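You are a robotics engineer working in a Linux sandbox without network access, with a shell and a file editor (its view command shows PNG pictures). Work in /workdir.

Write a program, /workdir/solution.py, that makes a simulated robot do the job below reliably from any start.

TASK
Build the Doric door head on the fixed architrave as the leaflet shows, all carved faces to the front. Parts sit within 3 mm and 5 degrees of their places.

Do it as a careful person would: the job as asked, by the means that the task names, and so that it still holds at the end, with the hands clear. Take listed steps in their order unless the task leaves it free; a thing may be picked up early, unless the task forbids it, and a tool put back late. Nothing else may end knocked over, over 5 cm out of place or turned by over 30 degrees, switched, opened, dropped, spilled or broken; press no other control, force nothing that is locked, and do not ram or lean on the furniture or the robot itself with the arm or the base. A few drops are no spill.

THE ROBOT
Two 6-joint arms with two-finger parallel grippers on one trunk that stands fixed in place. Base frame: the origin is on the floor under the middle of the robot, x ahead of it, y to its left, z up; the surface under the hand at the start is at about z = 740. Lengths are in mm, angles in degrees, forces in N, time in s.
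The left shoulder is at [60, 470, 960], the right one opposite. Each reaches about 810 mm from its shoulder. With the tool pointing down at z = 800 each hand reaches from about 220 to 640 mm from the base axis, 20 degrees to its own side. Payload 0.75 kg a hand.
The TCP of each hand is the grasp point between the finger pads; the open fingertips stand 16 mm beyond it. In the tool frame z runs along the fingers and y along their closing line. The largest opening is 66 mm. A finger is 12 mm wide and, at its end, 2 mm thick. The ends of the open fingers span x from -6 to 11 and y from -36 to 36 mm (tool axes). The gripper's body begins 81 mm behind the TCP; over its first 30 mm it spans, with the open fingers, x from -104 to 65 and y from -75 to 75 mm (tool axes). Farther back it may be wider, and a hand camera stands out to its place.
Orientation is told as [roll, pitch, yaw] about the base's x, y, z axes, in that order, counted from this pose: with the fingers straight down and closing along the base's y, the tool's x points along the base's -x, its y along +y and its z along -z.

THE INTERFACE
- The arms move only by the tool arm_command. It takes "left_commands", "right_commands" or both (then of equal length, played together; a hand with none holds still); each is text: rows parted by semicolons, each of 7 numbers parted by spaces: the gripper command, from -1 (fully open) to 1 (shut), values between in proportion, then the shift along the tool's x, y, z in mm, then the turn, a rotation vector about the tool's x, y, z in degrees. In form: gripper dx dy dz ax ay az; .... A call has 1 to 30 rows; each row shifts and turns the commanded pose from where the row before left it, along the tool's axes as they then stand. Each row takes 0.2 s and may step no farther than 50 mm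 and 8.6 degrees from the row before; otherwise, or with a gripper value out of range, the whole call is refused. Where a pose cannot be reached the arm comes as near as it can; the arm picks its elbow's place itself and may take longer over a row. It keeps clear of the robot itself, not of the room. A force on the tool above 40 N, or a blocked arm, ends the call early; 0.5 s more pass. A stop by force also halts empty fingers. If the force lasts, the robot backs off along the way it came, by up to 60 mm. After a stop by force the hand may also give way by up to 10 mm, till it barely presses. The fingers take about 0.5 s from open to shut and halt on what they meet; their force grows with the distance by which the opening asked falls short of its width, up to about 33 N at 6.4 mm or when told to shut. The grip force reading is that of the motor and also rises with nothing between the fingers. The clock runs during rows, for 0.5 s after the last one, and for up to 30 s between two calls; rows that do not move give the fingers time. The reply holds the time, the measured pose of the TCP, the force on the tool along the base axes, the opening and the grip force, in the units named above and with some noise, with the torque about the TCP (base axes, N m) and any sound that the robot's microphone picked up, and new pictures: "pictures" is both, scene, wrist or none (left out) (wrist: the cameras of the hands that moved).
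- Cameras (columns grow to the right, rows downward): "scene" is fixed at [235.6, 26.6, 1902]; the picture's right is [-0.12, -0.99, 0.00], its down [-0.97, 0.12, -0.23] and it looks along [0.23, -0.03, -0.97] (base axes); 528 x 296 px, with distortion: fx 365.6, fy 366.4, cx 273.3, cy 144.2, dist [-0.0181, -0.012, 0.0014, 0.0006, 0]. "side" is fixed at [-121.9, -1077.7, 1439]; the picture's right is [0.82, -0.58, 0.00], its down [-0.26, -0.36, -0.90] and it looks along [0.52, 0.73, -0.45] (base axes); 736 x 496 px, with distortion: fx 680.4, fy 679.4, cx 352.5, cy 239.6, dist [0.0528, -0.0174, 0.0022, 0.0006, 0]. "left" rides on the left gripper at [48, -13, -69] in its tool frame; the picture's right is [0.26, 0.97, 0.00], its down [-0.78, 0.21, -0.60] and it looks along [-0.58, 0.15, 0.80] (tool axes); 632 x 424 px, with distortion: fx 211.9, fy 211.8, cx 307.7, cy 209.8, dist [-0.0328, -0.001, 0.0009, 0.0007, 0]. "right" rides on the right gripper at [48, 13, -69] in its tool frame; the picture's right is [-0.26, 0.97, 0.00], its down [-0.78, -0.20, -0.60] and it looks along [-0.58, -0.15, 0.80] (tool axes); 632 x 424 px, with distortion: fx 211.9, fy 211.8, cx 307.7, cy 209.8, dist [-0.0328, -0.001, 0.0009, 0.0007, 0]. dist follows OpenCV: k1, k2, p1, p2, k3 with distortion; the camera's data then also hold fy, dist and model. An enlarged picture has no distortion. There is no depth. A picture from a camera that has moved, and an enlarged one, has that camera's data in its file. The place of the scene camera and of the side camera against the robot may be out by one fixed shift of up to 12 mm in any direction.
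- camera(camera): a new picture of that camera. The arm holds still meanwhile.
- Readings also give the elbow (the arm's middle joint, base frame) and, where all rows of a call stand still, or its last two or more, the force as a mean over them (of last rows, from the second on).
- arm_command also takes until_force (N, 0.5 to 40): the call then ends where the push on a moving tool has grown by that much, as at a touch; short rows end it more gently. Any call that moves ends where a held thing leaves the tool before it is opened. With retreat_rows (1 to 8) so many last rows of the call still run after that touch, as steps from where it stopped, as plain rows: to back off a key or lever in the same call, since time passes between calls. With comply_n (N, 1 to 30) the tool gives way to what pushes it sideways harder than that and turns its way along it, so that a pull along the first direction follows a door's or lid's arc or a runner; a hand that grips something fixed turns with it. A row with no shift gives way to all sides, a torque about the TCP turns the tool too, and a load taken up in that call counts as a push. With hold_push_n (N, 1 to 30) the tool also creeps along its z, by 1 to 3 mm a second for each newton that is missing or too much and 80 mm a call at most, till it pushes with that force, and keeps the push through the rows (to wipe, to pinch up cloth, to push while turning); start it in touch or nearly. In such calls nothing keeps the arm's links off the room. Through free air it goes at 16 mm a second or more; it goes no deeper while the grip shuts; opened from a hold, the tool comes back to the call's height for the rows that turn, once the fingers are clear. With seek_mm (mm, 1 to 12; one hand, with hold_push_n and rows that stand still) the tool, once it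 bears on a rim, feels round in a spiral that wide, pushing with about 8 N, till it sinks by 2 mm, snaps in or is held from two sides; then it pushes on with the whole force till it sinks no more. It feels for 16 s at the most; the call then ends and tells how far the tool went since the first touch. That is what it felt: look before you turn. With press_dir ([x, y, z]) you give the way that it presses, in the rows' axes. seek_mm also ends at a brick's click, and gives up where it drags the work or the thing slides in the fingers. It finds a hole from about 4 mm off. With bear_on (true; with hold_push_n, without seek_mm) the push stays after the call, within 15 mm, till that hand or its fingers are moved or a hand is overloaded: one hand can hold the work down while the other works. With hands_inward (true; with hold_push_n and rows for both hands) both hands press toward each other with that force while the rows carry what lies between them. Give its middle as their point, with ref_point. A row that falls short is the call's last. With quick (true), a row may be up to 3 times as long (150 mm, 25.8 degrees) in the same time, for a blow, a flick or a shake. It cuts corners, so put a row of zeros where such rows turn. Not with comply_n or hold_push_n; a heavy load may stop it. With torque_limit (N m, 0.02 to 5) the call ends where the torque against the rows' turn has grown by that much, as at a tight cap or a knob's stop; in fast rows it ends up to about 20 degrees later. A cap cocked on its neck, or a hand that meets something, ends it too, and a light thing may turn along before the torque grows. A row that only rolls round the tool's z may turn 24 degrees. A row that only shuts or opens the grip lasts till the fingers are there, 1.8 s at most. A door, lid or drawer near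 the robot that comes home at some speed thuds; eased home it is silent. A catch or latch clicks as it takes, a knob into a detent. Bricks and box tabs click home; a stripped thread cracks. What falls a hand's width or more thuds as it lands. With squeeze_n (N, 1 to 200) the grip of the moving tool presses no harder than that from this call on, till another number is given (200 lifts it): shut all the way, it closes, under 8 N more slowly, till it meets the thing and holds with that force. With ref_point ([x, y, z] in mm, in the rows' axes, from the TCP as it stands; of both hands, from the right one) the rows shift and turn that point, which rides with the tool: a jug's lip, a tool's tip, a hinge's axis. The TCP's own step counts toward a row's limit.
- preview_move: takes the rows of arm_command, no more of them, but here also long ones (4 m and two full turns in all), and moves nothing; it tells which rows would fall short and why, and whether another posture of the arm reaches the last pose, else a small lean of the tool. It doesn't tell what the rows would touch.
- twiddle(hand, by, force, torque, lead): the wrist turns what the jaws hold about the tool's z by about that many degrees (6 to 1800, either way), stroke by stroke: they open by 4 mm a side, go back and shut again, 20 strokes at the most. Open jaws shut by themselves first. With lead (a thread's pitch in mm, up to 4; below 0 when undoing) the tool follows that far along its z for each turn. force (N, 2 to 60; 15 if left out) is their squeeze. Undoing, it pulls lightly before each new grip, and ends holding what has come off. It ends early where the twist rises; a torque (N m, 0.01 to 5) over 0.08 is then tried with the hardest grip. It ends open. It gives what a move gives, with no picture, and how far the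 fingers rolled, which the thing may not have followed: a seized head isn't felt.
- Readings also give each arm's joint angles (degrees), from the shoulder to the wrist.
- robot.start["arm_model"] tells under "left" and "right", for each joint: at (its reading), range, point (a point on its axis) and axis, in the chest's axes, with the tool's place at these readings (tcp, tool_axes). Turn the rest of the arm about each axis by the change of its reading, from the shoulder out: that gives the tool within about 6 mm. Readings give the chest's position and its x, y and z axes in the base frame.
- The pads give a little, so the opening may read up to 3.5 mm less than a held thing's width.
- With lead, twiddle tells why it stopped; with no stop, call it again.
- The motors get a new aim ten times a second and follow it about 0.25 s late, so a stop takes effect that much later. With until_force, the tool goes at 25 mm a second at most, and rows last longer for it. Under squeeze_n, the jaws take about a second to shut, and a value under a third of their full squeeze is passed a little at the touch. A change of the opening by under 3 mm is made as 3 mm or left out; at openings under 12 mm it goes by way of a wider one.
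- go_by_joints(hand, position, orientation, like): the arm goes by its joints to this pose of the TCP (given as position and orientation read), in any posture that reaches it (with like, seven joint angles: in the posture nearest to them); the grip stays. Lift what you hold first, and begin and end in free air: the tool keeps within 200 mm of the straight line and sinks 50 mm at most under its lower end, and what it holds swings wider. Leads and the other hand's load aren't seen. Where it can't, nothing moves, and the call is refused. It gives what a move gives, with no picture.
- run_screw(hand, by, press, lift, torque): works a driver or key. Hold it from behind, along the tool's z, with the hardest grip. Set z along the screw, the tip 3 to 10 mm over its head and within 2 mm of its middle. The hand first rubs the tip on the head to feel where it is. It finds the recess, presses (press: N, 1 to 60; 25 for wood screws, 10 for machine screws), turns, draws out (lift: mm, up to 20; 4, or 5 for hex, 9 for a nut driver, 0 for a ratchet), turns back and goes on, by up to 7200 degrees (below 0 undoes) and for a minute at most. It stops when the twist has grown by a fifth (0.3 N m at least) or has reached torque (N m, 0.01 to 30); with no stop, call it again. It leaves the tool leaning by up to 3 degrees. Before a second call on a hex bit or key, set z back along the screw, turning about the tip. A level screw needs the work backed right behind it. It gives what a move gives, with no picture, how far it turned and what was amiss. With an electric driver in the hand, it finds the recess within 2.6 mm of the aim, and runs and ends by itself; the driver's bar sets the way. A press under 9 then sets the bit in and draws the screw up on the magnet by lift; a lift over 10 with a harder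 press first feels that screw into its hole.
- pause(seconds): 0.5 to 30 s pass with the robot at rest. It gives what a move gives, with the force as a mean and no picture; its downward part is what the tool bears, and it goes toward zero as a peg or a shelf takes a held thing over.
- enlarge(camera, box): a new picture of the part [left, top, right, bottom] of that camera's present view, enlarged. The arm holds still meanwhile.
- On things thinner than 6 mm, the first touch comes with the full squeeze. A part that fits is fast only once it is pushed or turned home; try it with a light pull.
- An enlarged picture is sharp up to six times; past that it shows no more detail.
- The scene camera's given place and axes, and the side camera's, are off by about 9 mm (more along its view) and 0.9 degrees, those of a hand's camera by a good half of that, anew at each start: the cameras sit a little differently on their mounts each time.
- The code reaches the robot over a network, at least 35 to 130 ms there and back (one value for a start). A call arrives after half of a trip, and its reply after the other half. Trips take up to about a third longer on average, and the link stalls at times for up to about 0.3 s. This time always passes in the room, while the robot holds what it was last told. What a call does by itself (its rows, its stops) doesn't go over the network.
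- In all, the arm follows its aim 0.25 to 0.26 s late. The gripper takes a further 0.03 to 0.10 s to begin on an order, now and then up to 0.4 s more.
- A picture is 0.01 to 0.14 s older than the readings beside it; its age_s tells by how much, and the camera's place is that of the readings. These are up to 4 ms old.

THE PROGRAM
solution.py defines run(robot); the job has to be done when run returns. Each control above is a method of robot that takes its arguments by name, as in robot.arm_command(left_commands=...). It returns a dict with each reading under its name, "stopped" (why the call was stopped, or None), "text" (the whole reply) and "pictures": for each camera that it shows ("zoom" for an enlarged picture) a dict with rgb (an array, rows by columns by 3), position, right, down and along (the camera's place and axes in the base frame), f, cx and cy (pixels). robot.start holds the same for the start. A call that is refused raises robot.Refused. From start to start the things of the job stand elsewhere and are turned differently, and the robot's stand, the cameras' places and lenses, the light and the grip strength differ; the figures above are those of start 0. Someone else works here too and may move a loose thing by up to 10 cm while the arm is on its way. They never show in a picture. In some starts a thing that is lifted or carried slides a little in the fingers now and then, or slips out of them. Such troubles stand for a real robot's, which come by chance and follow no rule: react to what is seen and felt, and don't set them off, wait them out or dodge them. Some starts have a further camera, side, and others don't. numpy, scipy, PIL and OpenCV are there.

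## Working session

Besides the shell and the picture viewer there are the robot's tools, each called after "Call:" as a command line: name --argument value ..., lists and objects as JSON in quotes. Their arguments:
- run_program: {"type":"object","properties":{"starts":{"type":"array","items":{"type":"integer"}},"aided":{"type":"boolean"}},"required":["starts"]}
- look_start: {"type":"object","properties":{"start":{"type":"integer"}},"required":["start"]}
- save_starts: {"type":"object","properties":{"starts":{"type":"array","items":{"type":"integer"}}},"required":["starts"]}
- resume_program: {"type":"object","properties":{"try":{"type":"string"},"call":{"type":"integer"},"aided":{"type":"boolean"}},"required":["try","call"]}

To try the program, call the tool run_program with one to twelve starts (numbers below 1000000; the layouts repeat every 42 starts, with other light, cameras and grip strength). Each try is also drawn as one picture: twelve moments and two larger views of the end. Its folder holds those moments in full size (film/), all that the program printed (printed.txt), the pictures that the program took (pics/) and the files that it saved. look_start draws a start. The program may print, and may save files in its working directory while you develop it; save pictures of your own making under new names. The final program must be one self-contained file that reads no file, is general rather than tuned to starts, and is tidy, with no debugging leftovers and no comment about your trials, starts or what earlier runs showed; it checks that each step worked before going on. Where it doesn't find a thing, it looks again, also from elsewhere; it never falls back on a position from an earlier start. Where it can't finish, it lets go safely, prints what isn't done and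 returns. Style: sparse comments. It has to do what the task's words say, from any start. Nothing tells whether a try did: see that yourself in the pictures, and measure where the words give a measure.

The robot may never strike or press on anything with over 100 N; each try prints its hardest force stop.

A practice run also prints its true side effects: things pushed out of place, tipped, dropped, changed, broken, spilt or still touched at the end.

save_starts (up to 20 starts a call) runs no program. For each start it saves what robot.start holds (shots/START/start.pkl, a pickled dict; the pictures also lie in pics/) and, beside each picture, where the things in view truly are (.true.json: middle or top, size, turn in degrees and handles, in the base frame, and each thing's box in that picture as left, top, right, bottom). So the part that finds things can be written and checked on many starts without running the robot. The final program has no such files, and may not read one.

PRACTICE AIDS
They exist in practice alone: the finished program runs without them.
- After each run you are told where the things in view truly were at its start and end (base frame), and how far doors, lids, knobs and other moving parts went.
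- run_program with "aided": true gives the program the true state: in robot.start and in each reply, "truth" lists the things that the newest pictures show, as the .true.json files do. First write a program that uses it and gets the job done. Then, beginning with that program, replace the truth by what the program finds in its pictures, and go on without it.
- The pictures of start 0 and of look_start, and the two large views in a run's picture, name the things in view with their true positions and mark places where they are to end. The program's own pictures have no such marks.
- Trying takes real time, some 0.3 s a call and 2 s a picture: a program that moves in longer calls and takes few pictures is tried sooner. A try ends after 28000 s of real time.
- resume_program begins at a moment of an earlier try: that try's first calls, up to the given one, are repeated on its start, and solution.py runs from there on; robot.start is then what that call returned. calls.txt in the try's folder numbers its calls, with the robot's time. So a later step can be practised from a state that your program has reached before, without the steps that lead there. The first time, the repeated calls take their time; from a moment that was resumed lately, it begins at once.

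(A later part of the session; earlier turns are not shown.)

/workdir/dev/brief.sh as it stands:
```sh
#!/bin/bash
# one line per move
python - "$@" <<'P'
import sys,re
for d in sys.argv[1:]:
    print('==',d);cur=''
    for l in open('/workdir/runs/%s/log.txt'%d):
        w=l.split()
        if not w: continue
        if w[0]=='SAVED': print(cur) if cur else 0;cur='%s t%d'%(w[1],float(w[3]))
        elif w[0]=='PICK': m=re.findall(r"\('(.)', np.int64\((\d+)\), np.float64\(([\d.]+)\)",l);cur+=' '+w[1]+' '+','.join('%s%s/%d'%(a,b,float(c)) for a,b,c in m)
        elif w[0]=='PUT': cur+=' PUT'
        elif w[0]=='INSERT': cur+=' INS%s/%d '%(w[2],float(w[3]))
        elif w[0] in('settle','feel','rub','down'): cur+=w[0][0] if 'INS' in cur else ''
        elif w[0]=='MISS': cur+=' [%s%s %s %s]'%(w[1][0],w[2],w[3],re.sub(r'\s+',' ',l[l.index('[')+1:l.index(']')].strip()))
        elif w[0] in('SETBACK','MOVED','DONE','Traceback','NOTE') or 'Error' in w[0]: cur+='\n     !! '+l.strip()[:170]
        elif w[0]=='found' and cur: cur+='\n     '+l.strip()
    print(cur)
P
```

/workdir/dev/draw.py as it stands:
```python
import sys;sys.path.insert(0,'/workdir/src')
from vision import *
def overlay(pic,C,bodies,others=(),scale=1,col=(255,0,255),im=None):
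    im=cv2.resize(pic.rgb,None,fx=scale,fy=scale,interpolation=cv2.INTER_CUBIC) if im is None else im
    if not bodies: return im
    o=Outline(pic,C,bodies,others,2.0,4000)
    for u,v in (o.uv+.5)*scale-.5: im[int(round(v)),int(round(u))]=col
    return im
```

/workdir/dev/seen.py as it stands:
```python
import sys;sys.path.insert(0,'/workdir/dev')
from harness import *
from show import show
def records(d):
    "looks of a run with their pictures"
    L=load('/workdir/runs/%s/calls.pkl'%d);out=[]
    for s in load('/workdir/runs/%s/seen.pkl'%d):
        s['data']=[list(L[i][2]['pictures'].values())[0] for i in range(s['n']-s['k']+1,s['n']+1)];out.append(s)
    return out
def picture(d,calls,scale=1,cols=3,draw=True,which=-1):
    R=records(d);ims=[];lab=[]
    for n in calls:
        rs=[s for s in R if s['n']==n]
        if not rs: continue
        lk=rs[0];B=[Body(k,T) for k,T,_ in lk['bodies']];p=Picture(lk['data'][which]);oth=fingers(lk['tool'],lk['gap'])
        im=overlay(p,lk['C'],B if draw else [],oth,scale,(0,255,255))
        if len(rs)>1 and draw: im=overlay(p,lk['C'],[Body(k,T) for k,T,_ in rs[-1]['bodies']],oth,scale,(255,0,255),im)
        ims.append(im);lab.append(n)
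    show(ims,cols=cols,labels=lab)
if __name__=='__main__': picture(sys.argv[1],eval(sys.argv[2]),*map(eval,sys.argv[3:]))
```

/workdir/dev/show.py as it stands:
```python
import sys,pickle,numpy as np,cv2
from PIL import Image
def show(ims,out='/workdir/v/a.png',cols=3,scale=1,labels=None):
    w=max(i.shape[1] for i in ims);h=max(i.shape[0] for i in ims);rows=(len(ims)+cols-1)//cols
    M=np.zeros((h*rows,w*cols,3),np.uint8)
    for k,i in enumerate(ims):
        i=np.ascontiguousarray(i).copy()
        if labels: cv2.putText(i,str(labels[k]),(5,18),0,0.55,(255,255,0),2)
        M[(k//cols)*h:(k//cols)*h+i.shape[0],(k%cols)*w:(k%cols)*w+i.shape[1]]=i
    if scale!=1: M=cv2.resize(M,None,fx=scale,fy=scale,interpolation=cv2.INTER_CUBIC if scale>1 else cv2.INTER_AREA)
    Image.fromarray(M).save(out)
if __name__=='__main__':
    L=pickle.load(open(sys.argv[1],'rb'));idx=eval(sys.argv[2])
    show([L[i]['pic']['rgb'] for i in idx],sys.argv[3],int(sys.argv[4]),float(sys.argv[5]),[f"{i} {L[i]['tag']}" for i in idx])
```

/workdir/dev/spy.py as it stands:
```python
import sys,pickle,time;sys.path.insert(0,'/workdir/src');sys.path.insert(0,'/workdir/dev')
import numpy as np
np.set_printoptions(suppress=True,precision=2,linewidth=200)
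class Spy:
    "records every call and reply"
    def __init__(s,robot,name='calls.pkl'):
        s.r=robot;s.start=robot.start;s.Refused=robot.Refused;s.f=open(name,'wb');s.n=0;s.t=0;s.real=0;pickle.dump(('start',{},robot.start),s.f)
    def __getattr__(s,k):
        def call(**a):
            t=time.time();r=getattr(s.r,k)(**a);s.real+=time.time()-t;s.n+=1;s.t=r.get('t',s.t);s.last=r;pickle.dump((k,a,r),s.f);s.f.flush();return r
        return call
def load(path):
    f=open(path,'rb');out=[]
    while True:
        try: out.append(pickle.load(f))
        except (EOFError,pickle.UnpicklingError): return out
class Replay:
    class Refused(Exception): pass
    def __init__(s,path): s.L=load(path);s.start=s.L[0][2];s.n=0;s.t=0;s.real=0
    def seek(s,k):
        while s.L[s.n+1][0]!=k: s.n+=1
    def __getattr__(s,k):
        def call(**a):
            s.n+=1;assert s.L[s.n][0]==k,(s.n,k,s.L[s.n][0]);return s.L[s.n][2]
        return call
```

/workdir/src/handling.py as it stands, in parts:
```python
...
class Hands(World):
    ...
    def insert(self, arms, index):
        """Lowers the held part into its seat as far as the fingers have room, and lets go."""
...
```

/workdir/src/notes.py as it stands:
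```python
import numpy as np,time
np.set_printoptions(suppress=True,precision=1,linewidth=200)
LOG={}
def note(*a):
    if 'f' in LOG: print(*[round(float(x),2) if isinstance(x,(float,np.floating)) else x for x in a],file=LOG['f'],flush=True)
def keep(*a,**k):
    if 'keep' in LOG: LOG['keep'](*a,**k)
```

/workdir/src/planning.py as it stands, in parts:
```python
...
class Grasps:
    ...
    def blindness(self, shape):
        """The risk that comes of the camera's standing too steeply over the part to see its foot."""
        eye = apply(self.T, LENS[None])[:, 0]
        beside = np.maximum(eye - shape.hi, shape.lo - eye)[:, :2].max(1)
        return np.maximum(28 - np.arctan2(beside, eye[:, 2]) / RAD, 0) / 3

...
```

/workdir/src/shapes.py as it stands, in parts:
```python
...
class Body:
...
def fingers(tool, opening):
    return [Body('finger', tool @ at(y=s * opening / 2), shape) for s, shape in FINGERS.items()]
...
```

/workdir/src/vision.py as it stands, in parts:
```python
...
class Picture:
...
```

```bash
cd /workdir; sed -n 690,718p runs/020_start5/log.txt | cut -c1-200; echo; sed -n 845,880p runs/020_start6/log.txt | cut -c1-200
```

```text
  refit dentil 0.4 419 [-0.3  0.2  0.3  0.1 -0.   0. ]
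INSERT dentil 1 0
   settle l [-0.6 -0.9 -0.9 -0.2  0.3  0.1] 0.93
  look l blur 0.39 score 0.42 2631 [-0.1 -0.1 -0.2 -0.   0.  -0. ] []
   # 479
  refit dentil 0.36 103 [ 0.2 -0.1 -0.5 -0.1 -0.  -0.1]
  refit dentil 0.4 421 [-0.3  0.   0.3  0.   0.1  0. ]
   settle l [-0.4 -0.9 -1.7 -0.1  0.4  0.2] 1.76
   settle l [ 0.5 -0.5  1.8  0.1 -0.  -0.2] 1.01
   settle l [ 0.3 -0.1  2.   0.1 -0.  -0. ] 0.79
   feel l [ 0.3 -0.1 -2.   0.1 -0.  -0. ]
   feel l [ 0.   0.6  4.6 -0.  -0.2 -0. ]
  look l blur 0.33 score 0.43 2479 [-0.1 -0.1 -0.1 -0.  -0.   0. ] []
   # 484
  refit dentil 0.4 102 [-0.3 -0.1 -0.1 -0.   0.5 -0.2]
  refit dentil 0.44 436 [ 0.2  0.1  0.1  0.1 -0.5  0.3]
   in [array([ 0.7,  0.3,  4.2, -0.2, -0.1, -0.1])]
   down [array([-0.5,  0.7, -2.9,  0.2,  0.3, -0.1])]
   down [array([-0.3,  1. , -0.4,  0.2,  0.2, -0.2])]
  look l blur 0.43 score 0.41 1279 [-0.1  0.2  0.2 -0.  -0.  -0. ] []
   # 490
  refit dentil 0.37 124 [ 0.9 -0.2 -2.  -0.4 -2.  -0.1]
  MISS dentil 1 0.37 [ 1.3 -0.3 -1.9 -0.4 -2.  -0.1]
  look l blur 1.08 score 0.36 1100 [-0.2  0.2  0.   0.1  0.2 -0. ] ['d20']
   # 493
  refit dentil 0.35 23 [ 0.4  0.2 -7.9 -0.8 -1.7  0. ]
  refit dentil 0.22 122 [-0.   0.9  0.1  0.   0.   0.2]
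  MISS dentil 1 0.22 [ 0.7  1.  -7.7 -0.7 -1.7  0.2]
SETBACK 493 the dentil is not seen in its seat

  look r blur 0.44 score 0.41 2474 [-0.1  0.1 -0.3  0.   0.   0. ] []
   # 600
  refit dentil 0.28 111 [-0.   0.  -0.4 -0.1 -0.7 -0.1]
  refit dentil 0.3 417 [-0.2 -0.1  0.2 -0.2  0.9 -0.8]
  refit dentil 0.41 91 [ 5.2 -0.2 -6.7 -0.1 17.4 -0.2]
  refit dentil 0.32 369 [-0.4  0.3  0.4 -0.1 -0.8 -0.1]
   settle r [ -1.5   1.    8.6   0.3 -16.2   0.2] 23.13
   settle r [ 4.4 -6.9 -4.3  1.4 -8.8 -0.7] 13.77
   settle r [-0.5 -0.8 -3.8  1.5 -5.2  0.2] 7.41
   settle r [ 0.9 -1.5 -2.1  1.3 -3.4  0.1] 4.8
   feel r [ 0.9 -1.5 -6.1  1.3 -3.4  0.1]
   feel r [ 1.3  0.   5.   0.3 -1.8 -0.3]
  look r blur 0.79 score 0.37 2319 [-0.1 -0.   0.3 -0.1  0.1  0. ] ['d17', 'd24']
   # 606
  refit dentil 0.35 65 [-0.6 -0.2  0.7 -0.2  0.4  0. ]
  refit dentil 0.33 373 [ 1.8  0.  -0.6  0.1 -0.6 -0.6]
  refit dentil 0.39 90 [ 2.2 -0.2 -0.3 -0.3  0.9  0. ]
  refit dentil 0.33 372 [-0.9 -0.2  0.4  0.1 -1.  -1.5]
   in [array([-0.7,  0.4,  4.4,  0.4, -1.6,  1.4])]
   down [array([-3.5, -0.2, -9.9, -0.3,  1.3,  0.5])]
   down [array([-3.8, -0.6, -8.9, -0.7,  1.4,  0.6])]
   rub [array([-3.6, -1.5, 13.1, -0.6,  1.5,  0.6])]
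   down [array([-3.9, -1.3, -8.7, -0.9,  1.7,  0.7])]
   rub [array([-3.7, -1.5, 13.5, -0.5,  1.9,  1. ])]
   down [array([-4.5, -1.8, -6.2, -0.8,  1.9,  0.5])]
   rub [array([-4.2, -1.7, 15.7, -0.6,  1.9,  0.8])]
  look r blur 0.56 score 0.33 1188 [ 0.1 -0.3  0.1  0.   0.  -0.1] ['d24', 'd17', 'd24']
   # 617
  refit dentil 0.25 141 [ 6.1  0.7  6.4  0.4 -5.1 -0.9]
  MISS dentil 4 0.25 [ 7.1  0.7  6.8  0.4 -5.1 -0.9]
  look r blur 1.05 score 0.38 1206 [ 0.5 -0.5  0.4 -0.   0.1 -0. ] []
   # 620
  refit dentil 0.22 70 [-0.5 -0.4 16.5  0.3 -0.1 -0.2]
  refit dentil 0.16 280 [-0.7  0.1  0.4  0.3 -0.6 -0.5]
  MISS dentil 4 0.16 [-0.4 -0.4 16.5  0.3 -0.1 -0.2]
SETBACK 620 the dentil is not seen in its seat
```

```bash
cd /workdir; python dev/seen.py 020_start6 "[600,606,617,620]" 1.2 2; bash dev/brief.sh 020_start6 020_start5| sed -E 's/s{3,}/S/g; s/f{3,}/F/g; s/ t[0-9]+ / /' | cut -c1-200 | grep -E "^[0-9]+ dentil|=="
```

```text
== 020_start6
387 dentil r33/28 INS7/0 Sffd [d7 0.36 0.4 0.2 -1. 0.1 -1.8 0.2]
414 dentil l33/28 INS0/0 SFr INS0/0 SFr INS0/0 Sffd [d0 0.37 0.6 0.1 -1.2 0.2 -1.9 -0.1]
467 dentil r33/28 INS6/0 SFrd [d6 0.39 -0. -0.3 -0.4 -0.1 -1.5 -0.1]
498 dentil l33/28 INS1/0 SFd [d1 0.35 0.3 0.1 -0.9 0.1 -1.6 -0.]
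524 dentil r35/28 INS5/0 SFrd [d5 0.36 0. -0.3 -0.6 0. -1.6 -0.5]
557 dentil l39/28 INS2/0 SFd [d2 0.33 0.1 0.1 -0.8 0.4 -1.1 -0.4]
585 dentil r41/28 INS4/0 Sffddrdrdr [d4 0.25 7.1 0.7 6.8 0.4 -5.1 -0.9] [d4 0.16 -0.4 -0.4 16.5 0.3 -0.1 -0.2]
636 dentil r47/28
655 dentil r41/28
674 dentil r47/28
693 dentil r41/28
712 dentil r40/28
731 dentil r47/28
750 dentil r40/28
== 020_start5
358 dentil l33/28 INS0/0 Sffdd [d0 0.34 0.5 -0.5 -1.2 -0.5 -1.7 -0.3]
386 dentil r33/28 INS6/0 SFr INS6/0 SFd [d6 0.4 0.9 -0.2 -1.5 0.1 -1.9 -0.2]
434 dentil r33/28 INS7/0 Sffd [d7 0.43 -1.8 0.2 3.1 -0.2 -3.6 -0.5] [d7 0.4 0.4 -0.1 0.2 0.7 -3.2 -0.8]
465 dentil l35/28 INS1/0 Sffdd [d1 0.37 1.3 -0.3 -1.9 -0.4 -2. -0.1] [d1 0.22 0.7 1. -7.7 -0.7 -1.7 0.2]
508 dentil r43/28 INS4/0 SFr INS4/0 SFddrd [d4 0.47 -0.4 0.6 0.5 0.5 -3. -0.3]
554 dentil r41/28 INS5/0 SFd [d5 0.42 -0.1 0.1 -0.5 -0.1 -0.5 -0.1]
582 dentil l43/28 INS2/0 Sffddrdrdr [d2 0.39 0.4 -0.5 9.8 -1. -4.2 0.2] [d2 0.2 0.1 0.1 14.7 -0.3 1.7 -0.3]
631 dentil l47/28
662 dentil l39/28 INS1/0 Sff
707 dentil l33/28 INS1/0 Sff
754 dentil l47/28 INS1/0 SFr INS1/0 SFr INS1/0 SFr INS1/0 SFr
843 dentil l33/28 INS1/0 SFr
```

View /workdir/v/a.png

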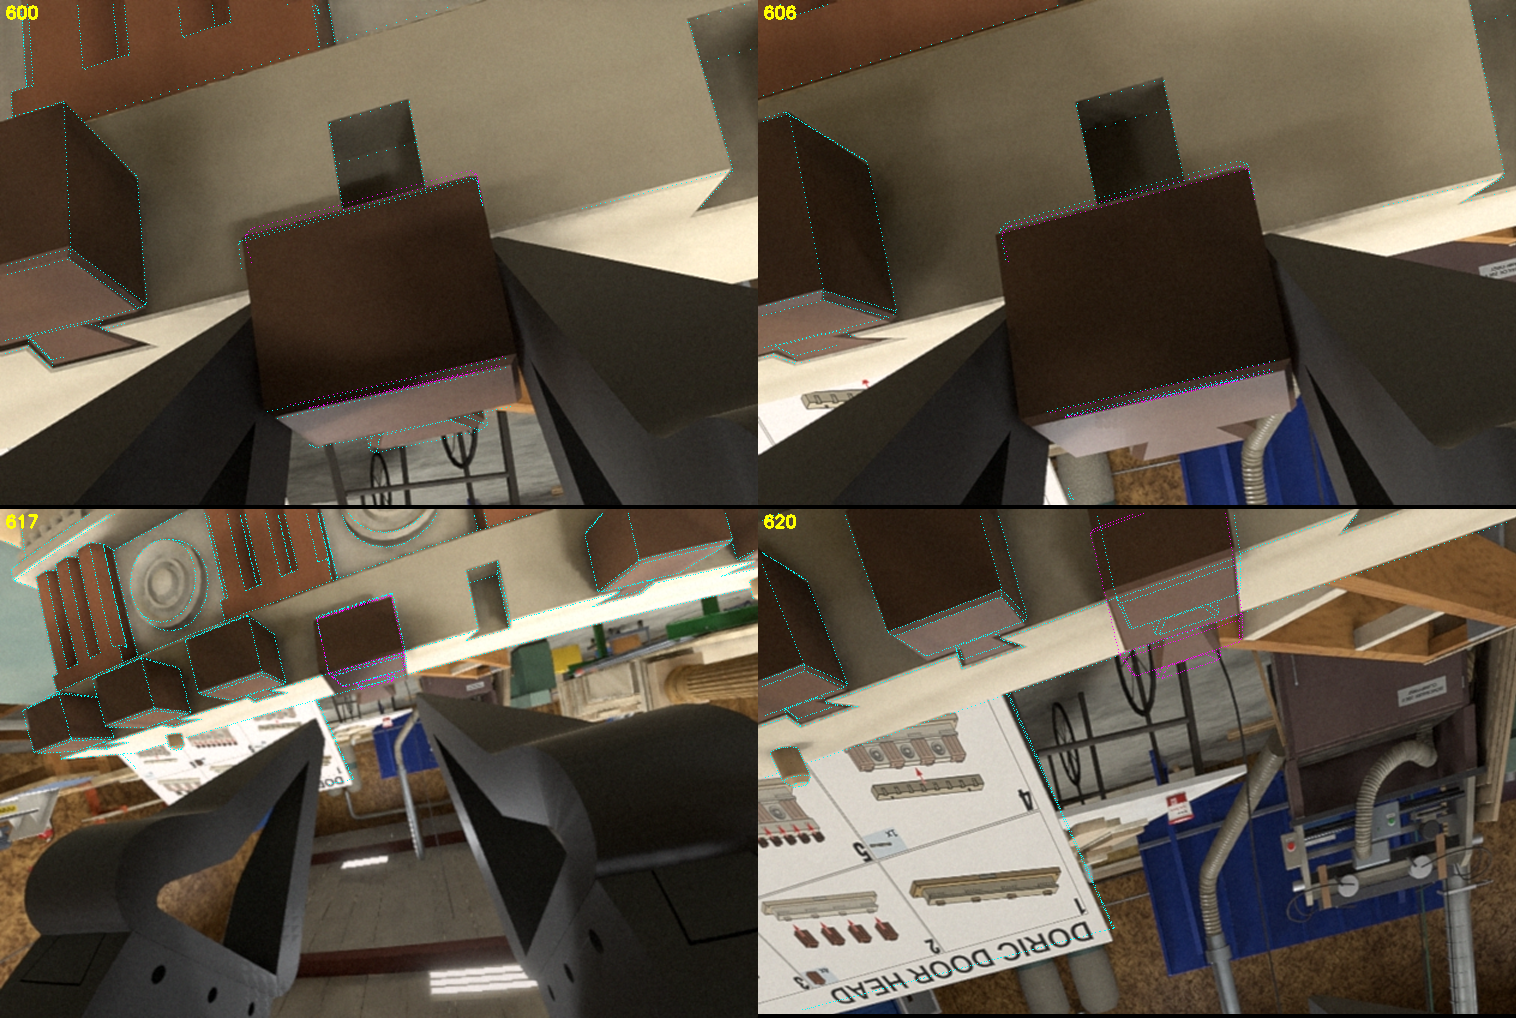

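```bash
cd /workdir; sed -n 838,881p runs/020_start5/log.txt | cut -c1-200; python - <<'E'
import sys;sys.path.insert(0,'/workdir/dev')
from harness import *
L=load('/workdir/runs/020_start5/calls.pkl')
for n in range(596,613):
    k,a,r=L[n]
    if k=='arm_command':print(n,r.get('t'),r.get('left_position'),r.get('left_orientation'),r.get('left_wrist_force'),r.get('left_moment'),r.get('left_joint angles'))
G=GRASPS['dentil']
for g in range(30,52): print(g,G.T[g][:3,2].round(2),G.T[g][:3,0].round(2),G.blindness(SHAPES['dentil'])[g].round(1))
E
```

```text
  gaps [26.8]
  look l blur 0.75 score 0.48 536 [ 0.1  0.  -0.  -0.   0.   0. ] []
   # 590
  refit dentil 0.42 98 [ 0.1 -0.   0.2  0.1  0.   0. ]
  look l blur 1.1 score 0.4 2547 [-0.4 -0.3 -0.2  0.   0.1 -0. ] []
   # 593
  refit dentil 0.32 99 [-0.1 -0.2 -0.2 -0.3 -0.6  0. ]
  refit dentil 0.32 388 [-0.9 -0.4  0.4  0.1  0.9 -1.3]
  refit dentil 0.42 88 [ 4.2  0.  -4.7 -0.4 12.7  0.1]
  refit dentil 0.39 342 [-0.8  0.   0.6  0.6 -0.   0.4]
INSERT dentil 2 0
   settle l [-1.   0.6 -2.1 -0.1  0.  -0. ] 1.0
  look l blur 1.03 score 0.4 2277 [-0.2 -0.1  0.3  0.   0.1 -0.1] ['c22', 'd24', 'd22', 'd24']
   # 596
  refit dentil 0.51 62 [ 0.2 -0.2  0.1 -0.1 -0.4 -0.1]
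  refit dentil 0.44 363 [-0.2 -0.1  0.   0.3  0.2  0. ]
   settle l [-0.6  0.7 -3.5 -0.4  0.3  0.2] 1.46
   settle l [-0.6 -0.6 -0.8 -0.4  0.2  0.1] 1.25
   settle l [ 1.2  0.1  2.   0.2 -0.2 -0.1] 2.38
   settle l [ 0.9 -0.4  0.5 -0.1  0.1 -0. ] 1.77
   feel l [ 0.9 -0.4 -3.5 -0.1  0.1 -0. ]
   feel l [ 0.1 -0.   4.9 -0.4  0.2  0.1]
  look l blur 0.37 score 0.4 2288 [-0.1  0.  -0.2  0.   0.  -0. ] ['c22', 'd22', 'd25']
   # 602
  refit dentil 0.37 62 [-0.3 -0.  -0.3 -0.1  0.1 -0. ]
  refit dentil 0.38 373 [-0.3 -0.   0.1  0.1 -0.1 -0.2]
   in [array([ 1.4, -0.1,  4.7, -0.5,  0.6,  0.3])]
   down [array([-3. ,  0.4, -9.6,  0.7,  1.2, -0.3])]
   down [array([-3.3,  0.6, -8.7,  1.2,  1.3, -0.5])]
   rub [array([-3.2,  1.1, 13.4,  1.4,  1.1, -0.5])]
   down [array([-3.5,  0.8, -8.4,  0.8,  1.5, -0.5])]
   rub [array([-2.9,  1.2, 14.2,  0.9,  1.4, -0.4])]
   down [array([-4.2,  1.3, -8. ,  1.3,  2. , -0.4])]
   rub [array([-3.3,  1.4, 14.3,  1.5,  1.9, -0.5])]
  look l blur 0.48 score 0.36 1148 [0.1 0.4 0.1 0.  0.  0.1] ['d20', 'd19', 'd20']
   # 613
  refit dentil 0.39 152 [-0.4 -0.3  9.5 -1.  -4.2  0.2]
  MISS dentil 2 0.39 [ 0.4 -0.5  9.8 -1.  -4.2  0.2]
  look l blur 1.04 score 0.33 1081 [0.  0.2 0.1 0.  0.1 0. ] ['d21']
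   # 616
  refit dentil 0.26 68 [ 1.  -0.  14.3 -0.3  0.8  0.1]
  refit dentil 0.2 271 [-0.5  0.2  0.5  0.   0.9 -0.4]
  MISS dentil 2 0.2 [ 0.1  0.1 14.7 -0.3  1.7 -0.3]
SETBACK 616 the dentil is not seen in its seat
597 899.3 [535.6, 65.4, 926.4] [3.9, -58.2, -1.5] [5.8, -9.3, -2.3] [0.06, 0.04, 0.21] [53.5, 40.3, 0.0, 73.1, -67.2, 50.4, 92.9]
598 900.3 [534.0, 64.8, 923.8] [2.8, -57.9, -0.4] [7.2, -9.6, -2.5] [0.11, -0.03, 0.14] [53.6, 40.2, 0.0, 73.6, -67.2, 50.0, 93.7]
599 901.4 [534.2, 65.3, 925.2] [3.2, -58.2, -0.8] [1.5, -2.0, -4.1] [-0.17, 0.06, -0.14] [53.6, 40.1, 0.0, 73.6, -67.5, 50.1, 93.6]
600 902.6 [535.1, 64.8, 917.0] [3.8, -58.3, -1.4] [-3.1, 4.6, 2.2] [0.16, -0.03, 0.17] [53.6, 41.1, 0.0, 73.6, -68.3, 50.0, 94.6]
603 905.1 [538.6, 64.7, 909.4] [1.7, -59.0, 0.9] [-6.8, 3.9, 8.4] [0.09, 0.0, 0.35] [53.4, 42.2, 0.0, 73.5, -70.0, 49.3, 97.5]
604 906.8 [538.9, 64.6, 908.5] [0.7, -59.1, 2.0] [-5.9, 4.6, 11.5] [0.04, -0.01, 0.17] [53.4, 42.3, 0.0, 73.6, -70.4, 49.2, 98.4]
605 910.8 [538.9, 64.2, 908.7] [0.3, -58.9, 2.3] [2.3, -5.0, -3.7] [0.0, 0.23, 0.08] [53.4, 42.2, 0.0, 73.5, -70.0, 49.1, 98.3]
606 912.4 [539.0, 64.2, 908.2] [1.4, -59.4, 1.4] [-11.3, 10.6, 12.6] [-0.11, -0.13, -0.12] [53.5, 42.5, 0.0, 73.5, -70.8, 49.4, 98.5]
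607 916.4 [538.5, 63.9, 907.9] [1.3, -59.3, 1.4] [3.0, -5.3, -4.0] [0.14, 0.04, 0.04] [53.5, 42.5, 0.0, 73.5, -70.6, 49.4, 98.4]
608 918.2 [539.7, 63.9, 907.7] [0.4, -59.9, 2.1] [-10.7, 6.5, 15.4] [0.08, -0.14, 0.26] [53.4, 42.5, 0.0, 73.9, -71.9, 49.0, 99.9]
609 922.3 [538.8, 63.8, 907.8] [0.0, -59.8, 2.6] [1.7, -3.9, -3.3] [0.02, 0.2, 0.03] [53.5, 42.4, 0.0, 74.0, -71.7, 49.0, 100.0]
610 923.1 [538.5, 64.0, 907.5] [0.0, -59.7, 2.6] [1.1, -2.2, -1.1] [0.0, 0.02, -0.08] [53.5, 42.3, 0.0, 74.0, -71.5, 49.0, 99.9]
611 924.3 [538.2, 64.0, 907.3] [-0.2, -59.5, 2.8] [2.1, -2.1, -1.9] [0.08, -0.06, 0.0] [53.5, 42.3, 0.0, 74.0, -71.3, 49.0, 99.9]
612 926.1 [536.5, 65.3, 938.1] [-0.3, -58.9, 2.9] [1.2, -1.9, -4.2] [-0.06, -0.06, -0.19] [53.5, 39.2, 0.0, 73.1, -67.3, 50.3, 94.4]
30 [ 0.   0.3 -1. ] [0.  1.  0.3] 9.0
31 [ 0.   0.3 -1. ] [ 0.  -1.  -0.3] 0.0
32 [ 0.   0.3 -0.9] [0.  0.9 0.3] 10.4
33 [ 0.   0.3 -0.9] [ 0.  -0.9 -0.3] 0.0
34 [ 0.   0.4 -0.9] [0.  0.9 0.4] 11.8
35 [ 0.   0.4 -0.9] [ 0.  -0.9 -0.4] 0.0
36 [ 0.   0.5 -0.9] [0.  0.9 0.5] 10.5
37 [ 0.   0.5 -0.9] [ 0.  -0.9 -0.5] 0.0
38 [ 0.   0.6 -0.8] [0.  0.8 0.6] 9.0
39 [ 0.   0.6 -0.8] [ 0.  -0.8 -0.6] 0.0
40 [ 0.   0.6 -0.8] [0.  0.8 0.6] 7.6
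41 [ 0.   0.6 -0.8] [ 0.  -0.8 -0.6] 0.0
42 [ 0.   0.7 -0.7] [0.  0.7 0.7] 6.2
43 [ 0.   0.7 -0.7] [ 0.  -0.7 -0.7] 0.0
44 [ 0.   0.8 -0.6] [0.  0.6 0.8] 4.7
45 [ 0.   0.8 -0.6] [ 0.  -0.6 -0.8] 0.0
46 [ 0.   0.8 -0.6] [0.  0.6 0.8] 3.3
47 [ 0.   0.8 -0.6] [ 0.  -0.6 -0.8] 0.0
48 [ 0.   0.9 -0.5] [0.  0.5 0.9] 1.8
49 [ 0.   0.9 -0.5] [ 0.  -0.5 -0.9] 0.0
50 [ 0.   0.9 -0.4] [0.  0.4 0.9] 0.3
51 [ 0.   0.9 -0.4] [ 0.  -0.4 -0.9] 0.0
```

```bash
cd /workdir; cat dev/draw.py dev/show.py; python - <<'E'
import sys;sys.path.insert(0,'/workdir/dev')
from seen import *
R=records('020_start5');rs=[s for s in R if s['n']==593];lk=rs[0];p=Picture(lk['data'][-1]);oth=fingers(lk['tool'],lk['gap'])
ims=[cv2.resize((255*(p.rgb/255)**.6).astype('u1'),None,fx=2,fy=2,interpolation=cv2.INTER_CUBIC)]
for s in rs[1:]:
    ims.append(overlay(p,lk['C'],[Body(k,T) for k,T,_ in s['bodies']],oth,2,(0,255,255)))
ims=[i[200:800,300:1100] for i in ims]
show(ims,cols=2,labels=list(range(len(ims))))
E
```

```text
import sys;sys.path.insert(0,'/workdir/src')
from vision import *
def overlay(pic,C,bodies,others=(),scale=1,col=(255,0,255),im=None):
    im=cv2.resize(pic.rgb,None,fx=scale,fy=scale,interpolation=cv2.INTER_CUBIC) if im is None else im
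    if not bodies: return im
    o=Outline(pic,C,bodies,others,2.0,4000)
    for u,v in (o.uv+.5)*scale-.5: im[int(round(v)),int(round(u))]=col
    return im
import sys,pickle,numpy as np,cv2
from PIL import Image
def show(ims,out='/workdir/v/a.png',cols=3,scale=1,labels=None):
    w=max(i.shape[1] for i in ims);h=max(i.shape[0] for i in ims);rows=(len(ims)+cols-1)//cols
    M=np.zeros((h*rows,w*cols,3),np.uint8)
    for k,i in enumerate(ims):
        i=np.ascontiguousarray(i).copy()
        if labels: cv2.putText(i,str(labels[k]),(5,18),0,0.55,(255,255,0),2)
        M[(k//cols)*h:(k//cols)*h+i.shape[0],(k%cols)*w:(k%cols)*w+i.shape[1]]=i
    if scale!=1: M=cv2.resize(M,None,fx=scale,fy=scale,interpolation=cv2.INTER_CUBIC if scale>1 else cv2.INTER_AREA)
    Image.fromarray(M).save(out)
if __name__=='__main__':
    L=pickle.load(open(sys.argv[1],'rb'));idx=eval(sys.argv[2])
    show([L[i]['pic']['rgb'] for i in idx],sys.argv[3],int(sys.argv[4]),float(sys.argv[5]),[f"{i} {L[i]['tag']}" for i in idx])
```

View /workdir/v/a.png

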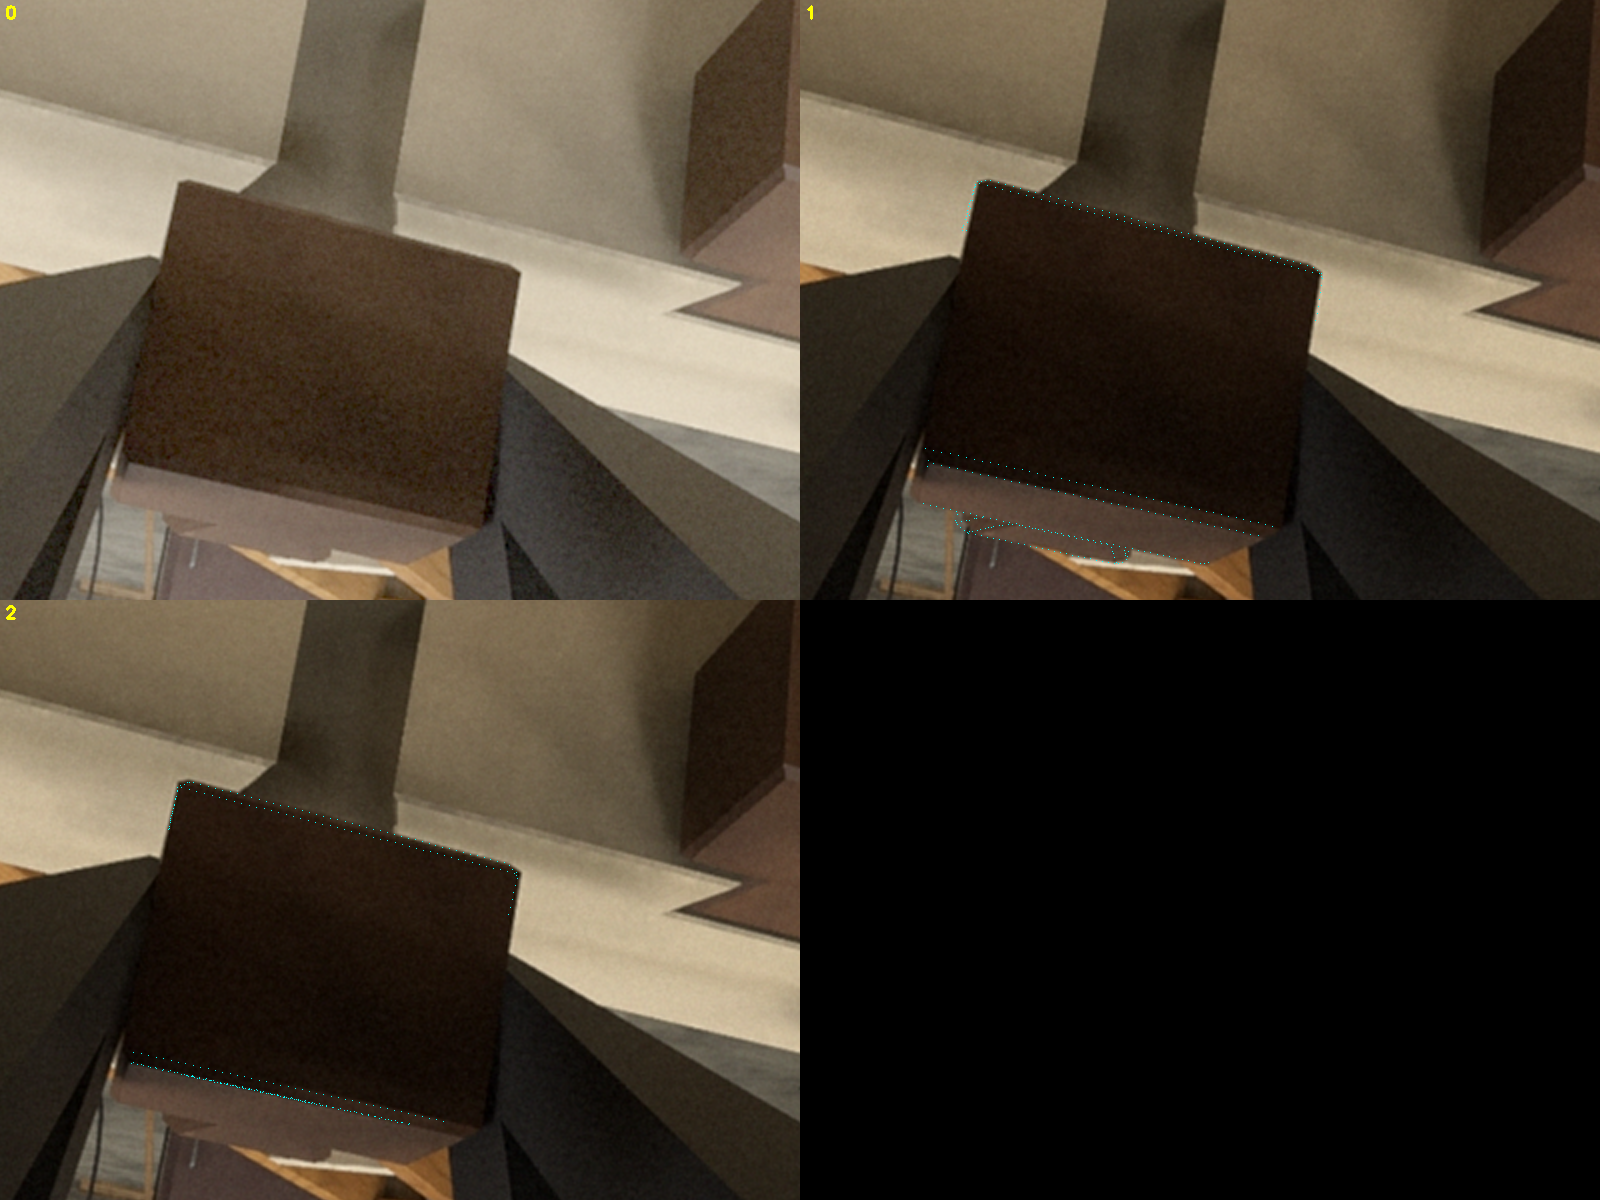

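```bash
cd /workdir; awk '/SAVED 576/,/SETBACK 623/' runs/020_start0/log.txt | grep -v "look\|settle" | cut -c1-160 | tail -42; python dev/seen.py 020_start0 "[$(awk '/SAVED 576/,/SETBACK 623/' runs/020_start0/log.txt | grep '#' | awk '{print $2}' | tail -6 | paste -sd,)]" 0.8 3
```

```text
  gaps [27.0]
   # 584
  refit dentil 0.41 113 [-0.3  0.1  1.1 -0.1  1.1  0.1]
   # 587
  refit dentil 0.4 114 [ 0.4 -0.1 -0.1 -0.1 -0.3 -0. ]
  refit dentil 0.39 385 [-0.5 -0.5  0.3  0.1  0.4  0.6]
INSERT dentil 2 0
   # 590
  refit dentil 0.32 115 [-0.1 -0.3 -0.3 -0.1 -0.2 -0.1]
  refit dentil 0.33 429 [-0.3  0.2  0.3  0.1  0.1  0. ]
   feel l [-0.4 -1.  -4.9  0.   0.2 -0.1]
   feel l [-1.5  0.9 -1.4  0.7  1.   0.3]
   feel l [-0.1 -0.  -1.2  0.5  0.5  0.5]
   feel l [ 0.2 -0.1 -1.3  0.6  0.3  0.6]
   feel l [ 0.2 -0.2 -1.4  1.   0.3  0.1]
   feel l [-0.7  0.3 -1.2  0.7  0.7  0.7]
   feel l [-0.2  0.2 -1.3  1.   0.7  0.9]
   rub [array([-1. ,  0.7, -1.1,  0.7,  0.9,  1. ])]
INSERT dentil 2 0
   # 605
  refit dentil 0.31 116 [ 0.4 -0.3 -0.1 -0.  -0.3 -0.1]
  refit dentil 0.32 425 [-0.3  0.3  0.2  0.1  0.2  0.2]
  refit dentil 0.39 98 [ 6.8  0.4 -7.7  0.3 19.3 -0.3]
  refit dentil 0.28 373 [-0.4  0.4  0.2  0.  -0.7  0.6]
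   feel l [ 0.2  0.3 -7.3 -1.4 -3.5 -0.4]
   feel l [ 0.1 -1.2  2.3 -0.4 -1.8 -0.1]
   feel l [ 0.4  0.3  4.8 -0.  -0.6  0.5]
   # 612
  refit dentil 0.36 70 [ 1.1 -0.1  0.6  0.  -1.1 -0.1]
  refit dentil 0.37 380 [ 1.9  0.9 -0.4 -0.1  0.9  1. ]
   in [array([-2. , -0.8,  5. , -0.1, -0.4, -0.5])]
   down [array([ -2.4,   0.8, -10.4,   0.4,   1. ,  -0.4])]
   down [array([-2.5,  1.5, -6.9,  0.5,  1.4, -0.6])]
   rub [array([-0.8,  2.3, 16.1,  0.4,  1.3, -0.7])]
   down [array([ 1.6,  1. ,  9.7,  0.1,  0.1, -0.3])]
   # 620
  refit dentil 0.14 128 [ 0.2  1.   6.7 -0.1 -1.3 -0.2]
  MISS dentil 2 0.14 [0. 0. 0. 0. 0. 0.]
   # 623
  refit dentil 0.0 0 [-1.7 -0.7 -9.6 -0.1  0.2  0.3]
  MISS dentil 2 0.0 [-0.  0.  0.  0.  0.  0.]
SETBACK 623 the dentil is not seen in its seat
```

```bash
cd /workdir; cat > dev/stats.py <<'E'
import sys,re,glob,numpy as np
np.set_printoptions(suppress=True,precision=2,linewidth=200)
def arr(l): return np.array([float(x) for x in re.findall(r'-?\d+\.\d*',l[l.index('['):])])
rows=[]
for f in sorted(sum((glob.glob('/workdir/runs/%s*/log.txt'%d) for d in sys.argv[2:]),[])):
    cur=None
    for l in open(f):
        w=l.split()
        if not w: continue
        if w[0]=='PICK': g=re.findall(r"\('(.)', np.int64\((\d+)\)",l)
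        if w[0]=='INSERT': cur=dict(kind=w[1],seat=int(w[2]),g=g,feel=[],rub=None,inn=None,f=f.split('/')[-2]);rows.append(cur)
        elif cur and w[0]=='feel': cur['feel'].append(arr(l))
        elif cur and w[0]=='rub' and cur['inn'] is None: cur['rub']=arr(l)
        elif cur and w[0]=='in': cur['inn']=arr(l)
for r in rows:
    if r['kind']==sys.argv[1] and r['feel']: print(r['f'][-6:],r['seat'],''.join(a+b for a,b in r['g']),len(r['feel']),r['feel'][0][:3],'last',r['feel'][-1][:3],'rub',r['rub'][:3] if r['rub'] is not None else '','IN',r['inn'] if r['inn'] is not None else '')
E
python dev/stats.py dentil 020_ | sort -k3,3 | cut -c1-150
```

```text
start0 0 l33 2 [ 0.4 -0.  -3.5] last [ 0.9 -0.   3. ] rub  IN [ 0.8 -0.1  2.8  0.1  0.1  0.3]
start0 0 l33 7 [ 0.2  0.7 -4.2] last [ 0.1  0.1 -0.7] rub [ 2.8 -2.   0.5] IN 
start0 0 l33 7 [-0.6  0.3 -3.5] last [-0.5  0.2 -1. ] rub [ 5.3 -0.7 10.4] IN [ 3.  -1.3  8.5 -1.   3.3  0.7]
start0 0 l33 7 [-1.4  0.1 -4.9] last [2.  0.1 1.3] rub [ 3.5 -0.7 10.8] IN [ 2.4 -0.2 10.8  0.1  0.1  0.3]
start0 1 l33 5 [-0.2 -0.3 -4.2] last [ 0.1 -0.   4. ] rub  IN [ 0.4 -0.3  4.  -0.3  1.   0.1]
start3 1 l33 6 [-0.   0.5 -0.5] last [ 0.1 -0.1  5.6] rub  IN [ 0.6 -0.   5.7 -0.7  0.6  0. ]
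start4 0 l33 7 [ 0.5 -0.5 -2. ] last [1.6 0.1 8.5] rub  IN [ 1.9 -0.5  8.6 -0.9 -0.4 -0.7]
start4 0 l33 7 [-0.3 -0.3 -4.2] last [-0.1  0.4 -1.1] rub [-0.3 -1.1 -1.4] IN 
start4 1 l33 7 [ 0.1 -0.1 -5. ] last [ 0.8 -0.   1.4] rub [ 1.7 -0.  10.2] IN [ 1.  -0.3 10.5  0.1  0.3  0.4]
start5 0 l33 2 [-0.6 -0.6 -4.2] last [ 1.3 -0.2  5. ] rub  IN [ 1.8 -0.2  4.7  0.1 -0.3  0.1]
start5 1 l33 2 [  4.3   5.  -10.5] last [3.3 2.7 4.5] rub  IN 
start5 1 l33 7 [ 0.8  1.3 -6.2] last [ 0.3  1.4 -6.3] rub [ 0.7 -3.  -6.5] IN 
start6 0 l33 2 [-0.1 -0.8 -3.6] last [ 0.6 -0.2  3.4] rub  IN [ 0.8 -0.1  3.7 -0.2 -0.3 -0.3]
start6 0 l33 7 [ 0.3  0.1 -4.8] last [-0.7 -0.2 -1.7] rub [ 0.2  1.1 -0.2] IN 
start6 0 l33 7 [-0.3 -0.2 -2.2] last [ 0.1  0.1 -1.1] rub [-0.8 -1.2 -1.2] IN 
start6 1 l33 3 [ 0.3 -0.2 -3.6] last [0.4 0.3 4.4] rub  IN [0.4 0.3 4.8 0.2 1.  0.3]
start5 1 l35 2 [ 0.3 -0.1 -2. ] last [0.  0.6 4.6] rub  IN [ 0.7  0.3  4.2 -0.2 -0.1 -0.1]
start0 2 l37 7 [ 0.2 -0.2 -3.9] last [0.8 0.5 0.8] rub [ 1.2  0.1 13.5] IN [ 1.1  0.1 13.5  0.4  0.   0.9]
start4 2 l37 7 [ 0.  -0.  -3.9] last [-0.3  0.  -1.7] rub [1.7 0.7 9.7] IN [ 1.4 -0.3 10.1 -0.2  0.1  0.3]
start4 2 l37 7 [ 0.1 -0.3 -2.2] last [-0.7 -0.4 -1.6] rub [-1.  -1.1 -1.7] IN 
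start4 2 l37 7 [ 0.3  0.1 -4.3] last [-0.6  0.4 -1.5] rub [ 0.  -1.2 -1.7] IN 
start4 2 l37 7 [-0.1 -0.2 -5.3] last [-2.   1.4 -1.5] rub [-1.5  0.8 -1.8] IN 
start0 2 l39 3 [ 0.2  0.3 -7.3] last [0.4 0.3 4.8] rub  IN [-2.  -0.8  5.  -0.1 -0.4 -0.5]
start0 2 l39 7 [-0.4 -1.  -4.9] last [-0.2  0.2 -1.3] rub [-1.   0.7 -1.1] IN 
start2 0 l39 5 [ 0.3  0.9 -3.8] last [ 0.4 -0.1  4.8] rub  IN [ 1.7 -0.3  4.4 -1.4  0.1 -1.1]
start3 0 l39 7 [ 0.7 -0.1 -1.3] last [ 1.2 -0.8  6.3] rub  IN [ 1.3 -0.5  5.9 -0.4  0.6  0.1]
start3 2 l39 6 [-0.1 -0.8 -2.9] last [ 1.1 -0.7  4.3] rub  IN [ 1.6 -0.2  4.1 -0.7 -1.  -0.1]
start3 2 l39 7 [ 0.   0.  -6.2] last [ 0.3  0.2 -1. ] rub [ 0.1  0.1 -0.9] IN 
start5 1 l39 2 [ 0.4  0.2 -5.2] last [-0.   0.1  5. ] rub  IN 
start6 2 l39 4 [-0.5 -0.1 -5.8] last [0.6 0.  4.2] rub  IN [ 1.2  0.5  4.5 -0.4 -0.8 -0.4]
start3 3 l41 7 [ 1.9 -0.1 -1.9] last [ 0.3  0.7 -1.3] rub [2.4 0.3 5.9] IN [ 2.7 -0.1  5.7 -1.  -0.3 -0.5]
start3 3 l41 7 [-0.   0.4 -4.8] last [ 0.3  1.4 -0.6] rub [1.1 1.  9.3] IN [ 1.5  0.3  9.  -0.1  0.3  1. ]
start3 3 l41 7 [-0.3 -0.  -5.1] last [-0.1  0.5 -1.2] rub [-1.5 -0.  -1.5] IN 
start4 3 l41 7 [ 0.3  0.3 -5.1] last [-0.7  0.1 -1.6] rub [ 0.1 -0.6 -1.8] IN 
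start4 3 l41 7 [ 0.4 -0.1 -3.1] last [ 0.2 -0.5 -1.7] rub [-0.1 -1.2 -1.8] IN 
start4 3 l41 7 [ 0.4 -0.2 -2.3] last [-1.2  0.9 -1.5] rub [-1.8 -0.1 -1.7] IN 
start4 3 l41 7 [ 0.5 -0.  -4.8] last [-0.2  0.4 -1.7] rub [ 2.  -1.  11.2] IN [ 1.6 -0.8 11.6 -0.1  0.1  0. ]
start4 3 l41 7 [-0.4 -0.3 -2.7] last [-0.4 -0.1 -1.7] rub [-0.5  1.1 -1.6] IN 
start4 3 l41 7 [-0.5  0.4 -3.2] last [-0.2 -0.6 -1.7] rub [-0.1 -1.  -1.9] IN 
start5 2 l43 2 [ 0.9 -0.4 -3.5] last [ 0.1 -0.   4.9] rub  IN [ 1.4 -0.1  4.7 -0.5  0.6  0.3]
start2 1 l45 3 [ 0.2 -1.8 -2. ] last [ 0.7 -0.   4.8] rub  IN [ 1.4  0.1  4.2  0.3 -0.5 -0.1]
start0 3 l47 7 [ 0.  -0.2 -4.6] last [ 0.2 -0.3 -1.2] rub [ 1.9 -0.2  9.8] IN [1.6 0.  9.7 0.2 1.1 0.2]
start0 3 l47 7 [ 0.3 -0.1 -3.4] last [-0.3  0.1 -1.8] rub [-1.1 -1.9 -2.1] IN 
start5 1 l47 7 [ 0.2  0.2 -3.4] last [ 0.1  1.1 -0.2] rub [ 0.8 -0.3 -0.4] IN 
start5 1 l47 7 [ 0.3 -0.3 -2.2] last [ 0.3  0.6 -0.5] rub [ 0.4  0.6 -0.4] IN 
start5 1 l47 7 [-0.1 -0.4 -2.9] last [ 0.7  1.2 -0.1] rub [-0.3 -1.   0. ] IN 
start5 1 l47 7 [-0.3  0.3 -5.9] last [-0.6 -0.8 -0.8] rub [ 3.7  5.1 -0.4] IN 
start0 7 r29 2 [-0.3  0.4 -2.3] last [0.6 0.5 6.3] rub  IN [ 0.9  0.3  6.5  0.2  0.3 -0. ]
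start2 5 r29 7 [-0.4  0.4 -5.8] last [-0.2  0.1  2.6] rub  IN [ 0.1 -0.1  2.3 -0.7  1.4 -0.2]
start0 6 r33 2 [-0.2 -0.1 -5.9] last [0.7 0.  5.5] rub  IN [ 0.7  0.1  5.5 -0.5 -0.2 -0. ]
start2 4 r33 3 [ 0.1  0.9 -4. ] last [1.5 0.3 2.7] rub  IN [ 1.9  0.1  2.5 -1.3  1.  -1.6]
start2 4 r33 7 [ 0.5 -0.2 -3.3] last [-1.1  0.2 -0.8] rub [ 4.1 -0.4  7.7] IN [ 2.9  0.1  7.6 -0.1 -0.9  0.2]
start3 6 r33 3 [-0.2  0.1 -3.6] last [ 0.8 -0.8  3.8] rub  IN [ 1.  -0.5  3.5  0.2  0.4 -0.1]
start3 7 r33 5 [ 0.8  0.5 -2.6] last [0.6 0.6 3.6] rub  IN [ 1.2  0.4  3.2  0.8 -0.1  0.3]
start3 7 r33 7 [ 0.1  0.7 -2.5] last [-0.5 -0.1 -0.3] rub [-0.5  0.1 -0.4] IN 
start3 7 r33 7 [-0.5 -0.  -5. ] last [ 0.1 -0.4 -0.7] rub [2.1 1.  2.4] IN 
start4 6 r33 5 [ 0.5  0.6 -2.9] last [ 0.9 -0.   3.4] rub  IN [ 0.4 -0.1  3.7  0.5 -0.4  0.1]
start4 7 r33 5 [ 0.3 -0.4 -2.2] last [ 0.7 -0.1  6.2] rub  IN [0.7 0.2 6.4 0.6 0.1 0.5]
start5 6 r33 6 [-0.1 -0.5 -5.1] last [0.5 0.2 2.6] rub  IN [ 1.4 -0.1  2.7 -1.4  0.5 -0.4]
start5 6 r33 7 [-0.5 -0.5 -4.8] last [-0.9 -0.1 -1.2] rub [ 5.2  0.6 10.3] IN [ 3.8  0.7 10.1  0.7 -1.1 -0. ]
start5 7 r33 2 [ 2.1 -0.1 -3.3] last [ 0.7 -0.1  2.8] rub  IN [ 1.1 -0.3  2.9 -0.   1.2 -0.3]
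start6 6 r33 7 [ 0.7 -0.5 -3.8] last [-0.3  0.4  1.3] rub [0.2 0.6 9. ] IN [ 0.6  0.3  9.2 -0.5  0.5 -0. ]
start6 7 r33 2 [ 0.4 -0.6 -4.8] last [0.8 0.3 6. ] rub  IN [1.3 0.3 6.3 0.8 0.2 0.2]
start0 5 r35 4 [ 0.1  0.6 -3.8] last [ 0.9 -0.   3.2] rub  IN [ 1.1 -0.5  3.3  0.6 -0.  -0.2]
start2 3 r35 3 [-0.4 -0.3 -3.9] last [0.5 0.2 4.4] rub  IN [ 0.7  0.2  4.2  0.9 -0.7  0.1]
start3 5 r35 7 [ 0.2 -0.  -3.8] last [-0.6 -0.4 -0.9] rub [ 2.5  0.7 10.6] IN [ 1.9  0.5 10.1  1.4 -0.2  0.2]
start4 5 r35 5 [ 1.  -1.2 -0.7] last [1.7 0.5 3. ] rub  IN [ 1.1  0.8  3.4 -0.1 -0.2  0. ]
start6 5 r35 7 [-1.1 -0.9 -2.9] last [-0.9 -0.4 -1.3] rub [ 2.3 -0.   6.2] IN [ 2.1  0.2  6.4  0.5 -0.4  0.1]
start2 6 r37 4 [-0.1 -0.4 -3.5] last [1.1 0.4 5. ] rub  IN [ 1.4  0.1  4.6  0.6 -0.2  0.4]
start3 4 r39 7 [ 0.4  0.1 -4.5] last [ 1.1 -0.1  3.3] rub  IN [ 1.3 -0.   3.  -0.  -1.6  0.5]
start4 4 r39 4 [-0.3 -0.2 -4.4] last [ 1.3 -0.6  3.7] rub  IN [ 1.  -0.6  4.3  0.3 -0.8 -0.1]
start5 5 r41 3 [ 0.2  0.2 -5. ] last [ 0.6 -0.1  3.1] rub  IN [ 1.7 -0.3  1.3 -0.5  4.  -1.3]
start6 4 r41 2 [ 0.9 -1.5 -6.1] last [1.3 0.  5. ] rub  IN [-0.7  0.4  4.4  0.4 -1.6  1.4]
start5 4 r43 5 [ 0.  -0.6 -5.3] last [ 1.6 -0.   6.9] rub  IN [ 1.5 -0.3  6.5  0.5  0.7 -0.2]
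start5 4 r43 7 [-1.  -0.  -5.8] last [-0.5  0.1 -2.1] rub [-1.2  0.4 -1.6] IN 
start2 2 r47 6 [-0.8 -0.8 -3.9] last [1.3 0.7 4.2] rub  IN [ 2.   0.5  3.6  0.9 -0.3  0.8]
start2 2 r47 7 [ 0.4  0.2 -1. ] last [-0.4  0.  -0.6] rub [ 0.6 -1.4  0.2] IN 
start2 2 r47 7 [-0.  -0.7 -2.9] last [ 0.1 -0.1 -0.4] rub [3.9 0.8 7.8] IN [ 3.5 -0.1  7.2  0.2 -2.2  0.3]
start2 2 r47 7 [-0.3  0.3 -4. ] last [-0.4 -0.3 -0.8] rub [6.8 0.2 9.5] IN [ 6.3  0.1  7.7  0.2 -0.3  0.2]
start2 7 r47 2 [ 0.3  0.1 -2.7] last [-0.2  0.6  5.7] rub  IN [-0.2  0.4  5.2  0.   0.6 -0.3]
```

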